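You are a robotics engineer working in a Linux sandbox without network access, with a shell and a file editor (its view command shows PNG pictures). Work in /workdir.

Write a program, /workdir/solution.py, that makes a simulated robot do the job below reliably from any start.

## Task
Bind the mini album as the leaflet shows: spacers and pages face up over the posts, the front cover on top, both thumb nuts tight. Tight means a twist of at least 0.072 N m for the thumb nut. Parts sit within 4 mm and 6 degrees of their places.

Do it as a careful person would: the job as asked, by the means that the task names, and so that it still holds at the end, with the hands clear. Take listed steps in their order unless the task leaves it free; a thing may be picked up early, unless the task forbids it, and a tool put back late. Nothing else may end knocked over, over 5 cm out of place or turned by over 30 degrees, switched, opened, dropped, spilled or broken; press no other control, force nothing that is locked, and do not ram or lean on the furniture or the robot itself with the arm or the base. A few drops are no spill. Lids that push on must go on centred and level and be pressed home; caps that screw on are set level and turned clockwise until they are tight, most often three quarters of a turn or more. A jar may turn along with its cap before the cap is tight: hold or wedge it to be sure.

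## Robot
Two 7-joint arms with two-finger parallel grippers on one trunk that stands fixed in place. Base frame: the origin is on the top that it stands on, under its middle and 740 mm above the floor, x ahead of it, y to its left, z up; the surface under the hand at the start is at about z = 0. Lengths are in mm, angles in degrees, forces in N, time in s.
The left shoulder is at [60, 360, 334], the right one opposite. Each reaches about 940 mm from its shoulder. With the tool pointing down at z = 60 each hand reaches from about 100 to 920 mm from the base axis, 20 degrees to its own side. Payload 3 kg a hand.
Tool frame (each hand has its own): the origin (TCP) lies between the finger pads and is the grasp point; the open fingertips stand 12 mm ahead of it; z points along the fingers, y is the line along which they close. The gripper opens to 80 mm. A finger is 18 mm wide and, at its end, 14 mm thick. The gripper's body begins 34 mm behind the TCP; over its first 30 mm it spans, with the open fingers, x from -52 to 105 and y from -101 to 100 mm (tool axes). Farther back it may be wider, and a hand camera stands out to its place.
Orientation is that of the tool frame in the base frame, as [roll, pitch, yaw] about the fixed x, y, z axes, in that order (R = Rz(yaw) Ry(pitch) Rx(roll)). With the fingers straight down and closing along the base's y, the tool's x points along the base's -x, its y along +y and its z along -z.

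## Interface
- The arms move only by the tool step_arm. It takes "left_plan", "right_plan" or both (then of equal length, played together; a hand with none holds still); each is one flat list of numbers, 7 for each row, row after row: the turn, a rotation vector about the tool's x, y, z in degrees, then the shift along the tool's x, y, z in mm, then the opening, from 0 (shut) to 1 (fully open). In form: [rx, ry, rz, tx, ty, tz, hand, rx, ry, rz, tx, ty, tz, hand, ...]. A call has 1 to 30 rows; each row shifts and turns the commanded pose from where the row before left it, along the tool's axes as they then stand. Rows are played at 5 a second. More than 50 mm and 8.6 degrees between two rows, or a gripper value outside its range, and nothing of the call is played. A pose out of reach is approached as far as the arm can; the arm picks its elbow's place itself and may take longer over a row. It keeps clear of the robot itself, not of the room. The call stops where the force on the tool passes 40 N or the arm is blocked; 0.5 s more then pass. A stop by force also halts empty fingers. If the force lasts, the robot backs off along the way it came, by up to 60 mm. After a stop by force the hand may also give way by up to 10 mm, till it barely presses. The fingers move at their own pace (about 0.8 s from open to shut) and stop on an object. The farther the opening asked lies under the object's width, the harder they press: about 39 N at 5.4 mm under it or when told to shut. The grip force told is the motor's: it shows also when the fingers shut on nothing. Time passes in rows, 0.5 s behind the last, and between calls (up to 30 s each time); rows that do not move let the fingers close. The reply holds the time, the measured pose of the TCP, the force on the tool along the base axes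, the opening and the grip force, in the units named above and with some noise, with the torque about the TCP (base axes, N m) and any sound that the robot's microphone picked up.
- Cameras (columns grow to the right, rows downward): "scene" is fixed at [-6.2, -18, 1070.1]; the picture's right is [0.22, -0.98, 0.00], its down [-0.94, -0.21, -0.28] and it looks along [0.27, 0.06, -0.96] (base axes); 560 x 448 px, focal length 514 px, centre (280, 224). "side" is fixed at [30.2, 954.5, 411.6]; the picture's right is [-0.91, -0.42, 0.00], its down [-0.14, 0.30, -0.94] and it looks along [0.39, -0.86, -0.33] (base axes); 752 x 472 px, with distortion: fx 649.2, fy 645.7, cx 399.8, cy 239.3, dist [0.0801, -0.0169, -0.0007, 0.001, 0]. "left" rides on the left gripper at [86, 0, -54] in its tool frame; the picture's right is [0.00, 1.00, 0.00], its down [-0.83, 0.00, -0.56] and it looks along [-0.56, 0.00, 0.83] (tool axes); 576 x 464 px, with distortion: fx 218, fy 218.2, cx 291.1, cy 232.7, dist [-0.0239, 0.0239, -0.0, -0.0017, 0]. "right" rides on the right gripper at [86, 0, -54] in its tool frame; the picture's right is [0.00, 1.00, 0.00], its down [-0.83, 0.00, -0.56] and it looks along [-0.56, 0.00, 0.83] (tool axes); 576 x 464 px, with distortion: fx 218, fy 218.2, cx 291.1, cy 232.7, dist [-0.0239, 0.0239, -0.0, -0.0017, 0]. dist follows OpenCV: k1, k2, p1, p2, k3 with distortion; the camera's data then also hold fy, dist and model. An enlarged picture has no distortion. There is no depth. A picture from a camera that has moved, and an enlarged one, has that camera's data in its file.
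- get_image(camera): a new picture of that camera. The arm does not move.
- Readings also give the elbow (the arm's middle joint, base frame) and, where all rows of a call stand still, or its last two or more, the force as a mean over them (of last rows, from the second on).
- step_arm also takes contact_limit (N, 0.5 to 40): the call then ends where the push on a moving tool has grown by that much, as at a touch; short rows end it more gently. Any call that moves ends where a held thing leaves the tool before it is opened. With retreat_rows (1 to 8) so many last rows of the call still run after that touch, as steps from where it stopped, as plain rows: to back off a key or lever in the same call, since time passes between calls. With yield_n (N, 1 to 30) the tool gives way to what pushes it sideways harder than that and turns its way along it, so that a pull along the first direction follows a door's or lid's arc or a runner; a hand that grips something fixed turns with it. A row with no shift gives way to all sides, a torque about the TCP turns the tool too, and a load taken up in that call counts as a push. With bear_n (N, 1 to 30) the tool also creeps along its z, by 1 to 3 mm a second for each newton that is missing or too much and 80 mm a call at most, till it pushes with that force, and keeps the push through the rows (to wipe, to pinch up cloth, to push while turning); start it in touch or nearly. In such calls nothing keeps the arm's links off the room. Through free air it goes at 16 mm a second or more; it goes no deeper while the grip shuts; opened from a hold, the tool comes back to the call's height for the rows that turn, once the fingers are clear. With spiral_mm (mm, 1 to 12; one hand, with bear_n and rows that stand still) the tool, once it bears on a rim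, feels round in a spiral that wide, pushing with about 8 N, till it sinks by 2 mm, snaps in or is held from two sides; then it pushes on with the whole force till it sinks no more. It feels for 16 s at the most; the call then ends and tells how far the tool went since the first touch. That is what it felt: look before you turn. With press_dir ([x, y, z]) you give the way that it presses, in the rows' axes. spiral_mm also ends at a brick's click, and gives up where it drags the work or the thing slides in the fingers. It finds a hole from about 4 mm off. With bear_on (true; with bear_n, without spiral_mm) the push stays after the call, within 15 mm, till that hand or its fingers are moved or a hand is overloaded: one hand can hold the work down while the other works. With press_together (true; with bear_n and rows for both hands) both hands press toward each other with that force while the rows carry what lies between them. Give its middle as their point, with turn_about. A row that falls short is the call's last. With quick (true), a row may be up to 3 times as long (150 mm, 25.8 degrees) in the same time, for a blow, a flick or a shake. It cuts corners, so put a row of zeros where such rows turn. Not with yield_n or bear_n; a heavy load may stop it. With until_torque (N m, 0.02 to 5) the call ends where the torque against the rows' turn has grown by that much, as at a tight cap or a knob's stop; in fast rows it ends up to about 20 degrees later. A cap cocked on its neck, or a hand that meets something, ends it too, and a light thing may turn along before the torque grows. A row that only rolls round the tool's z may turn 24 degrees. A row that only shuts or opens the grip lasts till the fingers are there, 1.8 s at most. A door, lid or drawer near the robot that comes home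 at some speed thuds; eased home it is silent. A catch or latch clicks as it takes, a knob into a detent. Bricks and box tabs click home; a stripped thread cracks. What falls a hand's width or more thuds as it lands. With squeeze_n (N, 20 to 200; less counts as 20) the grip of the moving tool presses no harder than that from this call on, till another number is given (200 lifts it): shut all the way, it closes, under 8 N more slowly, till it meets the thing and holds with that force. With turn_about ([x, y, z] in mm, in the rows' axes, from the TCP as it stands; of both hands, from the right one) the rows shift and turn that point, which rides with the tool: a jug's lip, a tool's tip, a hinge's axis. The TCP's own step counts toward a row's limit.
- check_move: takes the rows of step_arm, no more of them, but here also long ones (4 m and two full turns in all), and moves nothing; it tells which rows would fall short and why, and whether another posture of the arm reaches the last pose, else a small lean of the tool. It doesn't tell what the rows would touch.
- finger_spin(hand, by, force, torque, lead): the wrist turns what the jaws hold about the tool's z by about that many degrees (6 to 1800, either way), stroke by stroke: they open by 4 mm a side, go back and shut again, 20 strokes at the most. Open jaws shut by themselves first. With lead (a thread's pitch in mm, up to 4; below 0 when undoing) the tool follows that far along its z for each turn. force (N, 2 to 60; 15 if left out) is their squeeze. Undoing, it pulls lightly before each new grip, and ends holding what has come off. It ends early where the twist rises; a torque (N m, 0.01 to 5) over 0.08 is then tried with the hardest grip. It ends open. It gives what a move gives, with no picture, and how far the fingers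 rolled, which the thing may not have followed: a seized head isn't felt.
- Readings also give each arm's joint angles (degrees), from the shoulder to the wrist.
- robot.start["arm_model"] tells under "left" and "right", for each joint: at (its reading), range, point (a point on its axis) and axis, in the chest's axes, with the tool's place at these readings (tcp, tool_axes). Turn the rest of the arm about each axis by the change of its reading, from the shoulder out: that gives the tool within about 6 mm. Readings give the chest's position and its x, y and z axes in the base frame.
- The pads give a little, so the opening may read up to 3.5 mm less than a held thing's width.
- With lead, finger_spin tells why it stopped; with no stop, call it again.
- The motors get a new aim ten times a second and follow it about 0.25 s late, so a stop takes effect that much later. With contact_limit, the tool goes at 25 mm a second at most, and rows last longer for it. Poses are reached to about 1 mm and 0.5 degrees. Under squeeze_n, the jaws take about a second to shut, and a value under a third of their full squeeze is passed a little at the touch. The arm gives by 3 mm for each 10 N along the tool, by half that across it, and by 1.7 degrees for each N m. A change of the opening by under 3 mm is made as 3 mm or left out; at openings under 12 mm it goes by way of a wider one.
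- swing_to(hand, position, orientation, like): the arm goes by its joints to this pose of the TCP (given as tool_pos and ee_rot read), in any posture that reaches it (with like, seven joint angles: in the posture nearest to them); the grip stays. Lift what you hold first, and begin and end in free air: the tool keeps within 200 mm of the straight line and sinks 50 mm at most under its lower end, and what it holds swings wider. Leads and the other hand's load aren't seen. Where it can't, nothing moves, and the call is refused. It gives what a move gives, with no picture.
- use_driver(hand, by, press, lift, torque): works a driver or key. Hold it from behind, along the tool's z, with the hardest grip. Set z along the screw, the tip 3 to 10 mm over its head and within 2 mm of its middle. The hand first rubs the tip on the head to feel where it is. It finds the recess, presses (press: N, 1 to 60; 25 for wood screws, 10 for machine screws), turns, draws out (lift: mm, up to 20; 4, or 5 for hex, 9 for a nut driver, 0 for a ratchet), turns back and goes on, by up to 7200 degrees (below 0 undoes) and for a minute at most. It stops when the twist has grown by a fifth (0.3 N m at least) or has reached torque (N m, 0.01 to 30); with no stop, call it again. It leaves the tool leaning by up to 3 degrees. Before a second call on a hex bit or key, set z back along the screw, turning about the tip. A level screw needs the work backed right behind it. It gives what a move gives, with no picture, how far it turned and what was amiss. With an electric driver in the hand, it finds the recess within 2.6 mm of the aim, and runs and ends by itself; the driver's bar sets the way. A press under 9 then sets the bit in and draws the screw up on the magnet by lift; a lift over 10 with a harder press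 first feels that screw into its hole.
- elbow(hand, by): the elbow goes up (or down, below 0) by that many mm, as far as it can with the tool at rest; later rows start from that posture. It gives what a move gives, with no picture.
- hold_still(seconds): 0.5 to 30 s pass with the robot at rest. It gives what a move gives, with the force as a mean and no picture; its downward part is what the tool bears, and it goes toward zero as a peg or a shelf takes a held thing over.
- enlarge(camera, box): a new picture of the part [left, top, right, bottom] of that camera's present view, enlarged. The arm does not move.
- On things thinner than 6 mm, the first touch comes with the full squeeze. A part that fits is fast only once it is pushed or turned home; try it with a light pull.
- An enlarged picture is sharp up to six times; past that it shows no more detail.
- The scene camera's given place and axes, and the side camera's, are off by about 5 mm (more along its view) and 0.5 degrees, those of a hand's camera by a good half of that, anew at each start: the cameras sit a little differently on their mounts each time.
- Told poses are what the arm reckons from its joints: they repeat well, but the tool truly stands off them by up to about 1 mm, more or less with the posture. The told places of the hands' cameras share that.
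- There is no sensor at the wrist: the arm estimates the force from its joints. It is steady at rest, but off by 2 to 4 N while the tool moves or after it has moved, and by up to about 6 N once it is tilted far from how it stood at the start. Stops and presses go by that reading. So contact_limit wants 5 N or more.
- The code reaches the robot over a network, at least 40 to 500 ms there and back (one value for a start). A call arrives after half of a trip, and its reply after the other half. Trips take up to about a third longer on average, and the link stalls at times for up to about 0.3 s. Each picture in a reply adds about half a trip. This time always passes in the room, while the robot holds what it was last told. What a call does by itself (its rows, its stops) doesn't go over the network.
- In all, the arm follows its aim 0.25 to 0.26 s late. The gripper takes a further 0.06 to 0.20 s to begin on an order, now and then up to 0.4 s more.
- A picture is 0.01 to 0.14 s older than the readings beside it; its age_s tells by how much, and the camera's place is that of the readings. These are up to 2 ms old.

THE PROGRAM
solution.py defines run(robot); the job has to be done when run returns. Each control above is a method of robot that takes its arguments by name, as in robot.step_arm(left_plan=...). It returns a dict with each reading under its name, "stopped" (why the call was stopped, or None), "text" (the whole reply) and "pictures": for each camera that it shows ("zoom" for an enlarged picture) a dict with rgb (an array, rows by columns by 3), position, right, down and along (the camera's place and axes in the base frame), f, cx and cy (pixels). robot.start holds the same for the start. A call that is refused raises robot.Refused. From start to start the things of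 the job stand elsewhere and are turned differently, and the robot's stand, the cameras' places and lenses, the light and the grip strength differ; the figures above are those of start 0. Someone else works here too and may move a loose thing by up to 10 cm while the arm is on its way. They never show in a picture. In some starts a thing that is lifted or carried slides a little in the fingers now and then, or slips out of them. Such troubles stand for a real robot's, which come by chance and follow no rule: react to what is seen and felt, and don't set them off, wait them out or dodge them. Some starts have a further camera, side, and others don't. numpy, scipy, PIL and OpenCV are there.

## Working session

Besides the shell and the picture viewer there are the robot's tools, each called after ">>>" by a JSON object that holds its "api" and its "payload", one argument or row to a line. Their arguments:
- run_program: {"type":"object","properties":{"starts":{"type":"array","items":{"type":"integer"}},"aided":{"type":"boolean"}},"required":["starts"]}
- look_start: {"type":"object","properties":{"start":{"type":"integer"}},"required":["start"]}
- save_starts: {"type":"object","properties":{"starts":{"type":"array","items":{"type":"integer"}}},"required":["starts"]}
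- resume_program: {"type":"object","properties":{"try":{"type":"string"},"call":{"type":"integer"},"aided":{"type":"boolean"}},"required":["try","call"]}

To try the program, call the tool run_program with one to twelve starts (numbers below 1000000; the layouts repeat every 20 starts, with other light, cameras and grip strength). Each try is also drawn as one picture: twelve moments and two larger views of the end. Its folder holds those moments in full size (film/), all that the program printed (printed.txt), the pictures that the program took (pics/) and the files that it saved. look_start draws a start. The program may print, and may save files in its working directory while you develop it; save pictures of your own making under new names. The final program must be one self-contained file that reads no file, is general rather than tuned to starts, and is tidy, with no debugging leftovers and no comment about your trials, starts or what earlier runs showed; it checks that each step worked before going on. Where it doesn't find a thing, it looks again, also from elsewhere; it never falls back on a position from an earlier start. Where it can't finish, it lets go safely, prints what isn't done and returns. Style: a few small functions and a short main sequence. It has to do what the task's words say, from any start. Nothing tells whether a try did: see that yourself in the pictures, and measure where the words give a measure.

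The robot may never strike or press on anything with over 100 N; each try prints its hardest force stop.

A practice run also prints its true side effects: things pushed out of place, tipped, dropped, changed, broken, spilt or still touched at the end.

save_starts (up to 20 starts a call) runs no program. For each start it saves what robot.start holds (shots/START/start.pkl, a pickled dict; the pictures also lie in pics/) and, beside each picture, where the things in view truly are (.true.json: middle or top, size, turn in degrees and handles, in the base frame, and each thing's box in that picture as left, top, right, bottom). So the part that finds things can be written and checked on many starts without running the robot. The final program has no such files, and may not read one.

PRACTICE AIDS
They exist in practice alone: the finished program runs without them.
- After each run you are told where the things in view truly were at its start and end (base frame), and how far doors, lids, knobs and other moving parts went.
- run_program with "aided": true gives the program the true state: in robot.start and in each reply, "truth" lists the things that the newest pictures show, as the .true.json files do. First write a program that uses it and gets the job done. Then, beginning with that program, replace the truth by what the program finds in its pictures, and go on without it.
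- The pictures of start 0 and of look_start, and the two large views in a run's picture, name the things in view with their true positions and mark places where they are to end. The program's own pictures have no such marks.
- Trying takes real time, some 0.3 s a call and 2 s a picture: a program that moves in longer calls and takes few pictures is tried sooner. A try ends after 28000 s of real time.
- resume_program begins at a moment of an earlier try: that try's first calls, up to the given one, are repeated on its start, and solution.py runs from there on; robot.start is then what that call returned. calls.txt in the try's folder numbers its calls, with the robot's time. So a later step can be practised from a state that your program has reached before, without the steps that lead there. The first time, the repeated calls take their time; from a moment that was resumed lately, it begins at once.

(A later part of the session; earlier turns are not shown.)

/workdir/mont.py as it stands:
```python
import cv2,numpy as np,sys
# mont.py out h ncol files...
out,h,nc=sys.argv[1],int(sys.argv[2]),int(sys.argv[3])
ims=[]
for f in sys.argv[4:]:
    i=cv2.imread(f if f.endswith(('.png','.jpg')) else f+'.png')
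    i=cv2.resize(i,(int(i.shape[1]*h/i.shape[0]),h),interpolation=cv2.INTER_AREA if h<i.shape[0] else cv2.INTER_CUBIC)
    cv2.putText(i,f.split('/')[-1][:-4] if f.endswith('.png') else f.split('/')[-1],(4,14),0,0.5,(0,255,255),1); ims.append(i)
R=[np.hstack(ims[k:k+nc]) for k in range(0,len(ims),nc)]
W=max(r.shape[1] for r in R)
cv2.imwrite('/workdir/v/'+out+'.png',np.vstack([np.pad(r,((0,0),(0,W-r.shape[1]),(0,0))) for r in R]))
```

>>> {"api": "run_program", "payload": {
  "starts": [2,3,5,8,12,14],
  "aided": true
}}

```text
start 2: the program ran to its end; ended at 48 s after 38 calls; force stops 0; side effects: none; picture: runs/006_start2/film.png
truly, at the start (base frame, mm): album back cover middle [392.0, 136.0, 18.0], turned 49.0 degrees; spacer strip middle [229.0, -73.0, 16.0], turned -92.0 degrees; pink album page middle [369.0, 345.0, 17.0], turned -88.0 degrees; spacer strip middle [227.0, -123.0, 16.0], turned -92.0 degrees; yellow album page middle [327.0, -141.0, 17.0], turned -92.0 degrees; spacer strip middle [225.0, -173.0, 16.0], turned -92.0 degrees; green album page middle [466.0, 424.0, 17.0], turned -88.0 degrees; spacer strip middle [223.0, -223.0, 16.0], turned -92.0 degrees; blue album page middle [267.0, 386.0, 17.0], turned -88.0 degrees; spacer strip middle [221.0, -273.0, 16.0], turned -92.0 degrees; album front cover middle [426.0, -161.0, 16.0], turned -92.0 degrees; thumb nut middle [321.0, -267.0, 12.0], turned 88.0 degrees; thumb nut middle [398.0, -264.0, 12.0], turned 101.0 degrees; mini album leaflet middle [643.0, 96.0, 133.0], turned -91.0 degrees; mini album parts board middle [367.0, 394.0, 7.0], turned -88.0 degrees; mini album parts board middle [325.0, -187.0, 7.0], turned -92.0 degrees
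truly, at the end (base frame, mm): album back cover middle [392.0, 136.0, 18.0], turned 49.0 degrees; spacer strip middle [229.0, -73.0, 16.0], turned -92.0 degrees; pink album page middle [369.0, 345.0, 17.0], turned -88.0 degrees; spacer strip middle [227.0, -123.0, 16.0], turned -92.0 degrees; yellow album page middle [327.0, -141.0, 17.0], turned -92.0 degrees; spacer strip middle [225.0, -173.0, 16.0], turned -92.0 degrees; green album page middle [466.0, 424.0, 17.0], turned -88.0 degrees; spacer strip middle [223.0, -223.0, 16.0], turned -92.0 degrees; blue album page middle [267.0, 386.0, 17.0], turned -88.0 degrees; spacer strip middle [221.0, -273.0, 16.0], turned -92.0 degrees; album front cover middle [426.0, -161.0, 16.0], turned -92.0 degrees; thumb nut middle [321.0, -267.0, 12.0], turned 88.0 degrees; thumb nut middle [398.0, -264.0, 12.0], turned 101.0 degrees; mini album parts board middle [325.0, -187.0, 7.0], turned -92.0 degrees; mini album leaflet middle [643.0, 96.0, 133.0], turned -91.0 degrees
  T {'name': 'album back cover', 'centre': [392.0, 136.0, 18.0], 'yaw': 49.0, 'tilt': 0, 'foot_top_z': [0.0, 37.0]}
  T {'name': 'spacer strip', 'centre': [229.0, -73.0, 16.0], 'yaw': -92.0, 'tilt': 0, 'foot_top_z': [14.0, 17.0]}
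  T {'name': 'pink album page', 'centre': [369.0, 345.0, 17.0], 'yaw': -88.0, 'tilt': 0, 'foot_top_z': [14.0, 19.0]}
  T {'name': 'spacer strip', 'centre': [227.0, -123.0, 16.0], 'yaw': -92.0, 'tilt': 0, 'foot_top_z': [14.0, 17.0]}
  T {'name': 'yellow album page', 'centre': [327.0, -141.0, 17.0], 'yaw': -92.0, 'tilt': 0, 'foot_top_z': [14.0, 19.0]}
  T {'name': 'spacer strip', 'centre': [225.0, -173.0, 16.0], 'yaw': -92.0, 'tilt': 0, 'foot_top_z': [14.0, 17.0]}
  T {'name': 'green album page', 'centre': [466.0, 424.0, 17.0], 'yaw': -88.0, 'tilt': 0, 'foot_top_z': [14.0, 19.0]}
  T {'name': 'spacer strip', 'centre': [223.0, -223.0, 16.0], 'yaw': -92.0, 'tilt': 0, 'foot_top_z': [14.0, 17.0]}
  T {'name': 'blue album page', 'centre': [267.0, 386.0, 17.0], 'yaw': -88.0, 'tilt': 0, 'foot_top_z': [14.0, 19.0]}
  T {'name': 'spacer strip', 'centre': [221.0, -273.0, 16.0], 'yaw': -92.0, 'tilt': 0, 'foot_top_z': [14.0, 17.0]}
  T {'name': 'album front cover', 'centre': [426.0, -161.0, 16.0], 'yaw': -92.0, 'tilt': 0, 'foot_top_z': [14.0, 17.0]}
  T {'name': 'thumb nut', 'centre': [321.0, -267.0, 12.0], 'yaw': 88.0, 'tilt': 0, 'foot_top_z': [6.0, 18.0]}
  T {'name': 'thumb nut', 'centre': [398.0, -264.0, 12.0], 'yaw': 101.0, 'tilt': 0, 'foot_top_z': [6.0, 18.0]}
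  T {'name': 'mini album parts board', 'centre': [325.0, -187.0, 7.0], 'yaw': -92.0, 'tilt': 0, 'foot_top_z': [0.0, 14.0]}
  T {'name': 'mini album leaflet', 'centre': [643.0, 96.0, 133.0], 'yaw': -91.0, 'tilt': 0, 'foot_top_z': [0.0, 265.0]}

start 3: the program ran to its end; ended at 63 s after 38 calls; force stops 0; side effects: none; picture: runs/006_start3/film.png
truly, at the start (base frame, mm): album back cover middle [351.0, 61.0, 18.0], turned 68.0 degrees; spacer strip middle [263.0, -129.0, 16.0], turned -87.0 degrees; pink album page middle [324.0, 267.0, 17.0], turned -79.0 degrees; spacer strip middle [266.0, -179.0, 16.0], turned -87.0 degrees; yellow album page middle [366.0, -188.0, 17.0], turned -87.0 degrees; spacer strip middle [268.0, -229.0, 16.0], turned -87.0 degrees; green album page middle [408.0, 359.0, 17.0], turned -79.0 degrees; spacer strip middle [270.0, -279.0, 16.0], turned -87.0 degrees; blue album page middle [217.0, 292.0, 17.0], turned -79.0 degrees; spacer strip middle [272.0, -329.0, 16.0], turned -87.0 degrees; album front cover middle [467.0, -200.0, 16.0], turned -87.0 degrees; thumb nut middle [372.0, -314.0, 12.0], turned 93.0 degrees; thumb nut middle [444.0, -326.0, 12.0], turned 1.0 degrees; mini album leaflet middle [642.0, 41.0, 133.0], turned -89.0 degrees; mini album parts board middle [368.0, -234.0, 7.0], turned -87.0 degrees; mini album parts board middle [315.0, 315.0, 7.0], turned -79.0 degrees
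truly, at the end (base frame, mm): album back cover middle [351.0, 61.0, 18.0], turned 68.0 degrees; spacer strip middle [263.0, -129.0, 16.0], turned -87.0 degrees; pink album page middle [324.0, 267.0, 17.0], turned -79.0 degrees; spacer strip middle [266.0, -179.0, 16.0], turned -87.0 degrees; yellow album page middle [366.0, -188.0, 17.0], turned -87.0 degrees; spacer strip middle [268.0, -229.0, 16.0], turned -87.0 degrees; green album page middle [408.0, 359.0, 17.0], turned -79.0 degrees; spacer strip middle [270.0, -279.0, 16.0], turned -87.0 degrees; blue album page middle [217.0, 292.0, 17.0], turned -79.0 degrees; spacer strip middle [272.0, -329.0, 16.0], turned -87.0 degrees; album front cover middle [467.0, -200.0, 16.0], turned -87.0 degrees; thumb nut middle [372.0, -314.0, 12.0], turned 93.0 degrees; thumb nut middle [444.0, -326.0, 12.0], turned 1.0 degrees; mini album parts board middle [368.0, -234.0, 7.0], turned -87.0 degrees; mini album leaflet middle [642.0, 41.0, 133.0], turned -89.0 degrees
  T {'name': 'album back cover', 'centre': [351.0, 61.0, 18.0], 'yaw': 68.0, 'tilt': 0, 'foot_top_z': [0.0, 37.0]}
  T {'name': 'spacer strip', 'centre': [263.0, -129.0, 16.0], 'yaw': -87.0, 'tilt': 0, 'foot_top_z': [14.0, 17.0]}
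  T {'name': 'pink album page', 'centre': [324.0, 267.0, 17.0], 'yaw': -79.0, 'tilt': 0, 'foot_top_z': [14.0, 19.0]}
  T {'name': 'spacer strip', 'centre': [266.0, -179.0, 16.0], 'yaw': -87.0, 'tilt': 0, 'foot_top_z': [14.0, 17.0]}
  T {'name': 'yellow album page', 'centre': [366.0, -188.0, 17.0], 'yaw': -87.0, 'tilt': 0, 'foot_top_z': [14.0, 19.0]}
  T {'name': 'spacer strip', 'centre': [268.0, -229.0, 16.0], 'yaw': -87.0, 'tilt': 0, 'foot_top_z': [14.0, 17.0]}
  T {'name': 'green album page', 'centre': [408.0, 359.0, 17.0], 'yaw': -79.0, 'tilt': 0, 'foot_top_z': [14.0, 19.0]}
  T {'name': 'spacer strip', 'centre': [270.0, -279.0, 16.0], 'yaw': -87.0, 'tilt': 0, 'foot_top_z': [14.0, 17.0]}
  T {'name': 'blue album page', 'centre': [217.0, 292.0, 17.0], 'yaw': -79.0, 'tilt': 0, 'foot_top_z': [14.0, 19.0]}
  T {'name': 'spacer strip', 'centre': [272.0, -329.0, 16.0], 'yaw': -87.0, 'tilt': 0, 'foot_top_z': [14.0, 17.0]}
  T {'name': 'album front cover', 'centre': [467.0, -200.0, 16.0], 'yaw': -87.0, 'tilt': 0, 'foot_top_z': [14.0, 17.0]}
  T {'name': 'thumb nut', 'centre': [372.0, -314.0, 12.0], 'yaw': 93.0, 'tilt': 0, 'foot_top_z': [6.0, 18.0]}
  T {'name': 'thumb nut', 'centre': [444.0, -326.0, 12.0], 'yaw': 1.0, 'tilt': 0, 'foot_top_z': [6.0, 18.0]}
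  T {'name': 'mini album parts board', 'centre': [368.0, -234.0, 7.0], 'yaw': -87.0, 'tilt': 0, 'foot_top_z': [0.0, 14.0]}
  T {'name': 'mini album leaflet', 'centre': [642.0, 41.0, 133.0], 'yaw': -89.0, 'tilt': 0, 'foot_top_z': [0.0, 265.0]}

start 5: the program ran to its end; ended at 61 s after 38 calls; force stops 0; side effects: none; picture: runs/006_start5/film.png
truly, at the start (base frame, mm): album back cover middle [332.0, 113.0, 18.0], turned 77.0 degrees; spacer strip middle [189.0, -83.0, 16.0], turned -89.0 degrees; pink album page middle [306.0, 357.0, 17.0], turned -94.0 degrees; spacer strip middle [191.0, -133.0, 16.0], turned -89.0 degrees; yellow album page middle [291.0, -145.0, 17.0], turned -89.0 degrees; spacer strip middle [192.0, -183.0, 16.0], turned -89.0 degrees; green album page middle [410.0, 425.0, 17.0], turned -94.0 degrees; spacer strip middle [193.0, -233.0, 16.0], turned -89.0 degrees; blue album page middle [209.0, 408.0, 17.0], turned -94.0 degrees; spacer strip middle [194.0, -283.0, 16.0], turned -89.0 degrees; album front cover middle [391.0, -158.0, 16.0], turned -89.0 degrees; thumb nut middle [294.0, -271.0, 12.0], turned 91.0 degrees; thumb nut middle [371.0, -284.0, 12.0], turned -79.0 degrees; mini album leaflet middle [591.0, 93.0, 133.0], turned -89.0 degrees
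truly, at the end (base frame, mm): album back cover middle [332.0, 113.0, 18.0], turned 77.0 degrees; spacer strip middle [189.0, -83.0, 16.0], turned -89.0 degrees; pink album page middle [306.0, 357.0, 17.0], turned -94.0 degrees; spacer strip middle [191.0, -133.0, 16.0], turned -89.0 degrees; yellow album page middle [291.0, -145.0, 17.0], turned -89.0 degrees; spacer strip middle [192.0, -183.0, 16.0], turned -89.0 degrees; green album page middle [410.0, 425.0, 17.0], turned -94.0 degrees; spacer strip middle [193.0, -233.0, 16.0], turned -89.0 degrees; blue album page middle [209.0, 408.0, 17.0], turned -94.0 degrees; spacer strip middle [194.0, -283.0, 16.0], turned -89.0 degrees; album front cover middle [391.0, -158.0, 16.0], turned -89.0 degrees; thumb nut middle [294.0, -271.0, 12.0], turned 91.0 degrees; thumb nut middle [371.0, -284.0, 12.0], turned -79.0 degrees; mini album parts board middle [292.0, -191.0, 7.0], turned -89.0 degrees; mini album leaflet middle [591.0, 93.0, 133.0], turned -89.0 degrees
  T {'name': 'album back cover', 'centre': [332.0, 113.0, 18.0], 'yaw': 77.0, 'tilt': 0, 'foot_top_z': [0.0, 37.0]}
  T {'name': 'spacer strip', 'centre': [189.0, -83.0, 16.0], 'yaw': -89.0, 'tilt': 0, 'foot_top_z': [14.0, 17.0]}
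  T {'name': 'pink album page', 'centre': [306.0, 357.0, 17.0], 'yaw': -94.0, 'tilt': 0, 'foot_top_z': [14.0, 19.0]}
  T {'name': 'spacer strip', 'centre': [191.0, -133.0, 16.0], 'yaw': -89.0, 'tilt': 0, 'foot_top_z': [14.0, 17.0]}
  T {'name': 'yellow album page', 'centre': [291.0, -145.0, 17.0], 'yaw': -89.0, 'tilt': 0, 'foot_top_z': [14.0, 19.0]}
  T {'name': 'spacer strip', 'centre': [192.0, -183.0, 16.0], 'yaw': -89.0, 'tilt': 0, 'foot_top_z': [14.0, 17.0]}
  T {'name': 'green album page', 'centre': [410.0, 425.0, 17.0], 'yaw': -94.0, 'tilt': 0, 'foot_top_z': [14.0, 19.0]}
  T {'name': 'spacer strip', 'centre': [193.0, -233.0, 16.0], 'yaw': -89.0, 'tilt': 0, 'foot_top_z': [14.0, 17.0]}
  T {'name': 'blue album page', 'centre': [209.0, 408.0, 17.0], 'yaw': -94.0, 'tilt': 0, 'foot_top_z': [14.0, 19.0]}
  T {'name': 'spacer strip', 'centre': [194.0, -283.0, 16.0], 'yaw': -89.0, 'tilt': 0, 'foot_top_z': [14.0, 17.0]}
  T {'name': 'album front cover', 'centre': [391.0, -158.0, 16.0], 'yaw': -89.0, 'tilt': 0, 'foot_top_z': [14.0, 17.0]}
  T {'name': 'thumb nut', 'centre': [294.0, -271.0, 12.0], 'yaw': 91.0, 'tilt': 0, 'foot_top_z': [6.0, 18.0]}
  T {'name': 'thumb nut', 'centre': [371.0, -284.0, 12.0], 'yaw': -79.0, 'tilt': 0, 'foot_top_z': [6.0, 18.0]}
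  T {'name': 'mini album parts board', 'centre': [292.0, -191.0, 7.0], 'yaw': -89.0, 'tilt': 0, 'foot_top_z': [0.0, 14.0]}
  T {'name': 'mini album leaflet', 'centre': [591.0, 93.0, 133.0], 'yaw': -89.0, 'tilt': 0, 'foot_top_z': [0.0, 265.0]}

start 8: the program ran to its end; ended at 53 s after 38 calls; force stops 0; side effects: none; picture: runs/006_start8/film.png
truly, at the start (base frame, mm): album back cover middle [297.0, 144.0, 18.0], turned -123.0 degrees; spacer strip middle [194.0, -80.0, 16.0], turned -92.0 degrees; pink album page middle [309.0, 339.0, 17.0], turned -91.0 degrees; spacer strip middle [192.0, -130.0, 16.0], turned -92.0 degrees; yellow album page middle [292.0, -147.0, 17.0], turned -92.0 degrees; spacer strip middle [191.0, -180.0, 16.0], turned -92.0 degrees; green album page middle [410.0, 412.0, 17.0], turned -91.0 degrees; spacer strip middle [189.0, -230.0, 16.0], turned -92.0 degrees; blue album page middle [209.0, 386.0, 17.0], turned -91.0 degrees; spacer strip middle [188.0, -280.0, 16.0], turned -92.0 degrees; album front cover middle [391.0, -166.0, 16.0], turned -92.0 degrees; thumb nut middle [288.0, -273.0, 12.0], turned 88.0 degrees; thumb nut middle [348.0, -275.0, 12.0], turned 88.0 degrees; mini album leaflet middle [583.0, 115.0, 133.0], turned -91.0 degrees; mini album parts board middle [309.0, 388.0, 7.0], turned -91.0 degrees
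truly, at the end (base frame, mm): album back cover middle [297.0, 144.0, 18.0], turned -123.0 degrees; spacer strip middle [194.0, -80.0, 16.0], turned -92.0 degrees; pink album page middle [309.0, 339.0, 17.0], turned -91.0 degrees; spacer strip middle [192.0, -130.0, 16.0], turned -92.0 degrees; yellow album page middle [292.0, -147.0, 17.0], turned -92.0 degrees; spacer strip middle [191.0, -180.0, 16.0], turned -92.0 degrees; green album page middle [410.0, 412.0, 17.0], turned -91.0 degrees; spacer strip middle [189.0, -230.0, 16.0], turned -92.0 degrees; blue album page middle [209.0, 386.0, 17.0], turned -91.0 degrees; spacer strip middle [188.0, -280.0, 16.0], turned -92.0 degrees; album front cover middle [391.0, -166.0, 16.0], turned -92.0 degrees; thumb nut middle [288.0, -273.0, 12.0], turned 88.0 degrees; thumb nut middle [348.0, -275.0, 12.0], turned 88.0 degrees; mini album parts board middle [291.0, -193.0, 7.0], turned -92.0 degrees; mini album leaflet middle [583.0, 115.0, 133.0], turned -91.0 degrees
  T {'name': 'album back cover', 'centre': [297.0, 144.0, 18.0], 'yaw': -123.0, 'tilt': 0, 'foot_top_z': [0.0, 37.0]}
  T {'name': 'spacer strip', 'centre': [194.0, -80.0, 16.0], 'yaw': -92.0, 'tilt': 0, 'foot_top_z': [14.0, 17.0]}
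  T {'name': 'pink album page', 'centre': [309.0, 339.0, 17.0], 'yaw': -91.0, 'tilt': 0, 'foot_top_z': [14.0, 19.0]}
  T {'name': 'spacer strip', 'centre': [192.0, -130.0, 16.0], 'yaw': -92.0, 'tilt': 0, 'foot_top_z': [14.0, 17.0]}
  T {'name': 'yellow album page', 'centre': [292.0, -147.0, 17.0], 'yaw': -92.0, 'tilt': 0, 'foot_top_z': [14.0, 19.0]}
  T {'name': 'spacer strip', 'centre': [191.0, -180.0, 16.0], 'yaw': -92.0, 'tilt': 0, 'foot_top_z': [14.0, 17.0]}
  T {'name': 'green album page', 'centre': [410.0, 412.0, 17.0], 'yaw': -91.0, 'tilt': 0, 'foot_top_z': [14.0, 19.0]}
  T {'name': 'spacer strip', 'centre': [189.0, -230.0, 16.0], 'yaw': -92.0, 'tilt': 0, 'foot_top_z': [14.0, 17.0]}
  T {'name': 'blue album page', 'centre': [209.0, 386.0, 17.0], 'yaw': -91.0, 'tilt': 0, 'foot_top_z': [14.0, 19.0]}
  T {'name': 'spacer strip', 'centre': [188.0, -280.0, 16.0], 'yaw': -92.0, 'tilt': 0, 'foot_top_z': [14.0, 17.0]}
  T {'name': 'album front cover', 'centre': [391.0, -166.0, 16.0], 'yaw': -92.0, 'tilt': 0, 'foot_top_z': [14.0, 17.0]}
  T {'name': 'thumb nut', 'centre': [288.0, -273.0, 12.0], 'yaw': 88.0, 'tilt': 0, 'foot_top_z': [6.0, 18.0]}
  T {'name': 'thumb nut', 'centre': [348.0, -275.0, 12.0], 'yaw': 88.0, 'tilt': 0, 'foot_top_z': [6.0, 18.0]}
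  T {'name': 'mini album parts board', 'centre': [291.0, -193.0, 7.0], 'yaw': -92.0, 'tilt': 0, 'foot_top_z': [0.0, 14.0]}
  T {'name': 'mini album leaflet', 'centre': [583.0, 115.0, 133.0], 'yaw': -91.0, 'tilt': 0, 'foot_top_z': [0.0, 265.0]}

start 12: the program ran to its end; ended at 58 s after 38 calls; force stops 0; side effects: none; picture: runs/006_start12/film.png
truly, at the start (base frame, mm): album back cover middle [377.0, -4.0, 18.0], turned -69.0 degrees; spacer strip middle [237.0, -179.0, 16.0], turned -83.0 degrees; pink album page middle [352.0, 291.0, 17.0], turned -96.0 degrees; spacer strip middle [243.0, -228.0, 16.0], turned -83.0 degrees; yellow album page middle [344.0, -230.0, 17.0], turned -83.0 degrees; spacer strip middle [249.0, -278.0, 16.0], turned -83.0 degrees; green album page middle [459.0, 355.0, 17.0], turned -96.0 degrees; spacer strip middle [255.0, -328.0, 16.0], turned -83.0 degrees; blue album page middle [257.0, 346.0, 17.0], turned -96.0 degrees; spacer strip middle [261.0, -377.0, 16.0], turned -83.0 degrees; album front cover middle [445.0, -234.0, 16.0], turned -83.0 degrees; thumb nut middle [359.0, -355.0, 12.0], turned 97.0 degrees; thumb nut middle [419.0, -348.0, 12.0], turned 97.0 degrees; mini album leaflet middle [649.0, 5.0, 133.0], turned -90.0 degrees; mini album parts board middle [350.0, -276.0, 7.0], turned -83.0 degrees
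truly, at the end (base frame, mm): album back cover middle [377.0, -4.0, 18.0], turned -69.0 degrees; spacer strip middle [237.0, -179.0, 16.0], turned -83.0 degrees; pink album page middle [352.0, 291.0, 17.0], turned -96.0 degrees; spacer strip middle [243.0, -228.0, 16.0], turned -83.0 degrees; yellow album page middle [344.0, -230.0, 17.0], turned -83.0 degrees; spacer strip middle [249.0, -278.0, 16.0], turned -83.0 degrees; green album page middle [459.0, 355.0, 17.0], turned -96.0 degrees; spacer strip middle [255.0, -328.0, 16.0], turned -83.0 degrees; blue album page middle [257.0, 346.0, 17.0], turned -96.0 degrees; spacer strip middle [261.0, -377.0, 16.0], turned -83.0 degrees; album front cover middle [445.0, -234.0, 16.0], turned -83.0 degrees; thumb nut middle [359.0, -355.0, 12.0], turned 97.0 degrees; thumb nut middle [419.0, -348.0, 12.0], turned 97.0 degrees; mini album parts board middle [350.0, -276.0, 7.0], turned -83.0 degrees; mini album leaflet middle [649.0, 5.0, 133.0], turned -90.0 degrees
  T {'name': 'album back cover', 'centre': [377.0, -4.0, 18.0], 'yaw': -69.0, 'tilt': 0, 'foot_top_z': [0.0, 37.0]}
  T {'name': 'spacer strip', 'centre': [237.0, -179.0, 16.0], 'yaw': -83.0, 'tilt': 0, 'foot_top_z': [14.0, 17.0]}
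  T {'name': 'pink album page', 'centre': [352.0, 291.0, 17.0], 'yaw': -96.0, 'tilt': 0, 'foot_top_z': [14.0, 19.0]}
  T {'name': 'spacer strip', 'centre': [243.0, -228.0, 16.0], 'yaw': -83.0, 'tilt': 0, 'foot_top_z': [14.0, 17.0]}
  T {'name': 'yellow album page', 'centre': [344.0, -230.0, 17.0], 'yaw': -83.0, 'tilt': 0, 'foot_top_z': [14.0, 19.0]}
  T {'name': 'spacer strip', 'centre': [249.0, -278.0, 16.0], 'yaw': -83.0, 'tilt': 0, 'foot_top_z': [14.0, 17.0]}
  T {'name': 'green album page', 'centre': [459.0, 355.0, 17.0], 'yaw': -96.0, 'tilt': 0, 'foot_top_z': [14.0, 19.0]}
  T {'name': 'spacer strip', 'centre': [255.0, -328.0, 16.0], 'yaw': -83.0, 'tilt': 0, 'foot_top_z': [14.0, 17.0]}
  T {'name': 'blue album page', 'centre': [257.0, 346.0, 17.0], 'yaw': -96.0, 'tilt': 0, 'foot_top_z': [14.0, 19.0]}
  T {'name': 'spacer strip', 'centre': [261.0, -377.0, 16.0], 'yaw': -83.0, 'tilt': 0, 'foot_top_z': [14.0, 17.0]}
  T {'name': 'album front cover', 'centre': [445.0, -234.0, 16.0], 'yaw': -83.0, 'tilt': 0, 'foot_top_z': [14.0, 17.0]}
  T {'name': 'thumb nut', 'centre': [359.0, -355.0, 12.0], 'yaw': 97.0, 'tilt': 0, 'foot_top_z': [6.0, 18.0]}
  T {'name': 'thumb nut', 'centre': [419.0, -348.0, 12.0], 'yaw': 97.0, 'tilt': 0, 'foot_top_z': [6.0, 18.0]}
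  T {'name': 'mini album parts board', 'centre': [350.0, -276.0, 7.0], 'yaw': -83.0, 'tilt': 0, 'foot_top_z': [0.0, 14.0]}
  T {'name': 'mini album leaflet', 'centre': [649.0, 5.0, 133.0], 'yaw': -90.0, 'tilt': 0, 'foot_top_z': [0.0, 265.0]}

start 14: the program ran to its end; ended at 59 s after 38 calls; force stops 0; side effects: none; picture: runs/006_start14/film.png
truly, at the start (base frame, mm): album back cover middle [400.0, 5.0, 18.0], turned 108.0 degrees; spacer strip middle [237.0, -173.0, 16.0], turned -85.0 degrees; pink album page middle [312.0, 231.0, 17.0], turned -101.0 degrees; spacer strip middle [241.0, -223.0, 16.0], turned -85.0 degrees; yellow album page middle [342.0, -228.0, 17.0], turned -85.0 degrees; spacer strip middle [246.0, -273.0, 16.0], turned -85.0 degrees; green album page middle [424.0, 285.0, 17.0], turned -101.0 degrees; spacer strip middle [250.0, -322.0, 16.0], turned -85.0 degrees; blue album page middle [222.0, 294.0, 17.0], turned -101.0 degrees; spacer strip middle [255.0, -372.0, 16.0], turned -85.0 degrees; album front cover middle [443.0, -235.0, 16.0], turned -85.0 degrees; thumb nut middle [340.0, -372.0, 12.0], turned 137.0 degrees; thumb nut middle [398.0, -367.0, 12.0], turned 163.0 degrees; mini album leaflet middle [637.0, 8.0, 133.0], turned -87.0 degrees; mini album parts board middle [346.0, -274.0, 7.0], turned -85.0 degrees; mini album parts board middle [321.0, 279.0, 7.0], turned -101.0 degrees
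truly, at the end (base frame, mm): album back cover middle [400.0, 5.0, 18.0], turned 108.0 degrees; spacer strip middle [237.0, -173.0, 16.0], turned -85.0 degrees; pink album page middle [312.0, 231.0, 17.0], turned -101.0 degrees; spacer strip middle [241.0, -223.0, 16.0], turned -85.0 degrees; yellow album page middle [342.0, -228.0, 17.0], turned -85.0 degrees; spacer strip middle [246.0, -273.0, 16.0], turned -85.0 degrees; green album page middle [424.0, 285.0, 17.0], turned -101.0 degrees; spacer strip middle [250.0, -322.0, 16.0], turned -85.0 degrees; blue album page middle [222.0, 294.0, 17.0], turned -101.0 degrees; spacer strip middle [255.0, -372.0, 16.0], turned -85.0 degrees; album front cover middle [443.0, -235.0, 16.0], turned -85.0 degrees; thumb nut middle [340.0, -372.0, 12.0], turned 137.0 degrees; thumb nut middle [398.0, -367.0, 12.0], turned 163.0 degrees; mini album parts board middle [346.0, -274.0, 7.0], turned -85.0 degrees; mini album leaflet middle [637.0, 8.0, 133.0], turned -87.0 degrees
  T {'name': 'album back cover', 'centre': [400.0, 5.0, 18.0], 'yaw': 108.0, 'tilt': 0, 'foot_top_z': [0.0, 37.0]}
  T {'name': 'spacer strip', 'centre': [237.0, -173.0, 16.0], 'yaw': -85.0, 'tilt': 0, 'foot_top_z': [14.0, 17.0]}
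  T {'name': 'pink album page', 'centre': [312.0, 231.0, 17.0], 'yaw': -101.0, 'tilt': 0, 'foot_top_z': [14.0, 19.0]}
  T {'name': 'spacer strip', 'centre': [241.0, -223.0, 16.0], 'yaw': -85.0, 'tilt': 0, 'foot_top_z': [14.0, 17.0]}
  T {'name': 'yellow album page', 'centre': [342.0, -228.0, 17.0], 'yaw': -85.0, 'tilt': 0, 'foot_top_z': [14.0, 19.0]}
  T {'name': 'spacer strip', 'centre': [246.0, -273.0, 16.0], 'yaw': -85.0, 'tilt': 0, 'foot_top_z': [14.0, 17.0]}
  T {'name': 'green album page', 'centre': [424.0, 285.0, 17.0], 'yaw': -101.0, 'tilt': 0, 'foot_top_z': [14.0, 19.0]}
  T {'name': 'spacer strip', 'centre': [250.0, -322.0, 16.0], 'yaw': -85.0, 'tilt': 0, 'foot_top_z': [14.0, 17.0]}
  T {'name': 'blue album page', 'centre': [222.0, 294.0, 17.0], 'yaw': -101.0, 'tilt': 0, 'foot_top_z': [14.0, 19.0]}
  T {'name': 'spacer strip', 'centre': [255.0, -372.0, 16.0], 'yaw': -85.0, 'tilt': 0, 'foot_top_z': [14.0, 17.0]}
  T {'name': 'album front cover', 'centre': [443.0, -235.0, 16.0], 'yaw': -85.0, 'tilt': 0, 'foot_top_z': [14.0, 17.0]}
  T {'name': 'thumb nut', 'centre': [340.0, -372.0, 12.0], 'yaw': 137.0, 'tilt': 0, 'foot_top_z': [6.0, 18.0]}
  T {'name': 'thumb nut', 'centre': [398.0, -367.0, 12.0], 'yaw': 163.0, 'tilt': 0, 'foot_top_z': [6.0, 18.0]}
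  T {'name': 'mini album parts board', 'centre': [346.0, -274.0, 7.0], 'yaw': -85.0, 'tilt': 0, 'foot_top_z': [0.0, 14.0]}
  T {'name': 'mini album leaflet', 'centre': [637.0, 8.0, 133.0], 'yaw': -87.0, 'tilt': 0, 'foot_top_z': [0.0, 265.0]}
```

```bash
cd /workdir/runs; python3 ../mont.py a 230 7 $(for s in 2 3 5 8 12; do for n in surveyz_left surveyz_right calL1 nut spacer yellow front; do echo 006_start$s/$n; done; done)
```

```text
(no output)
```

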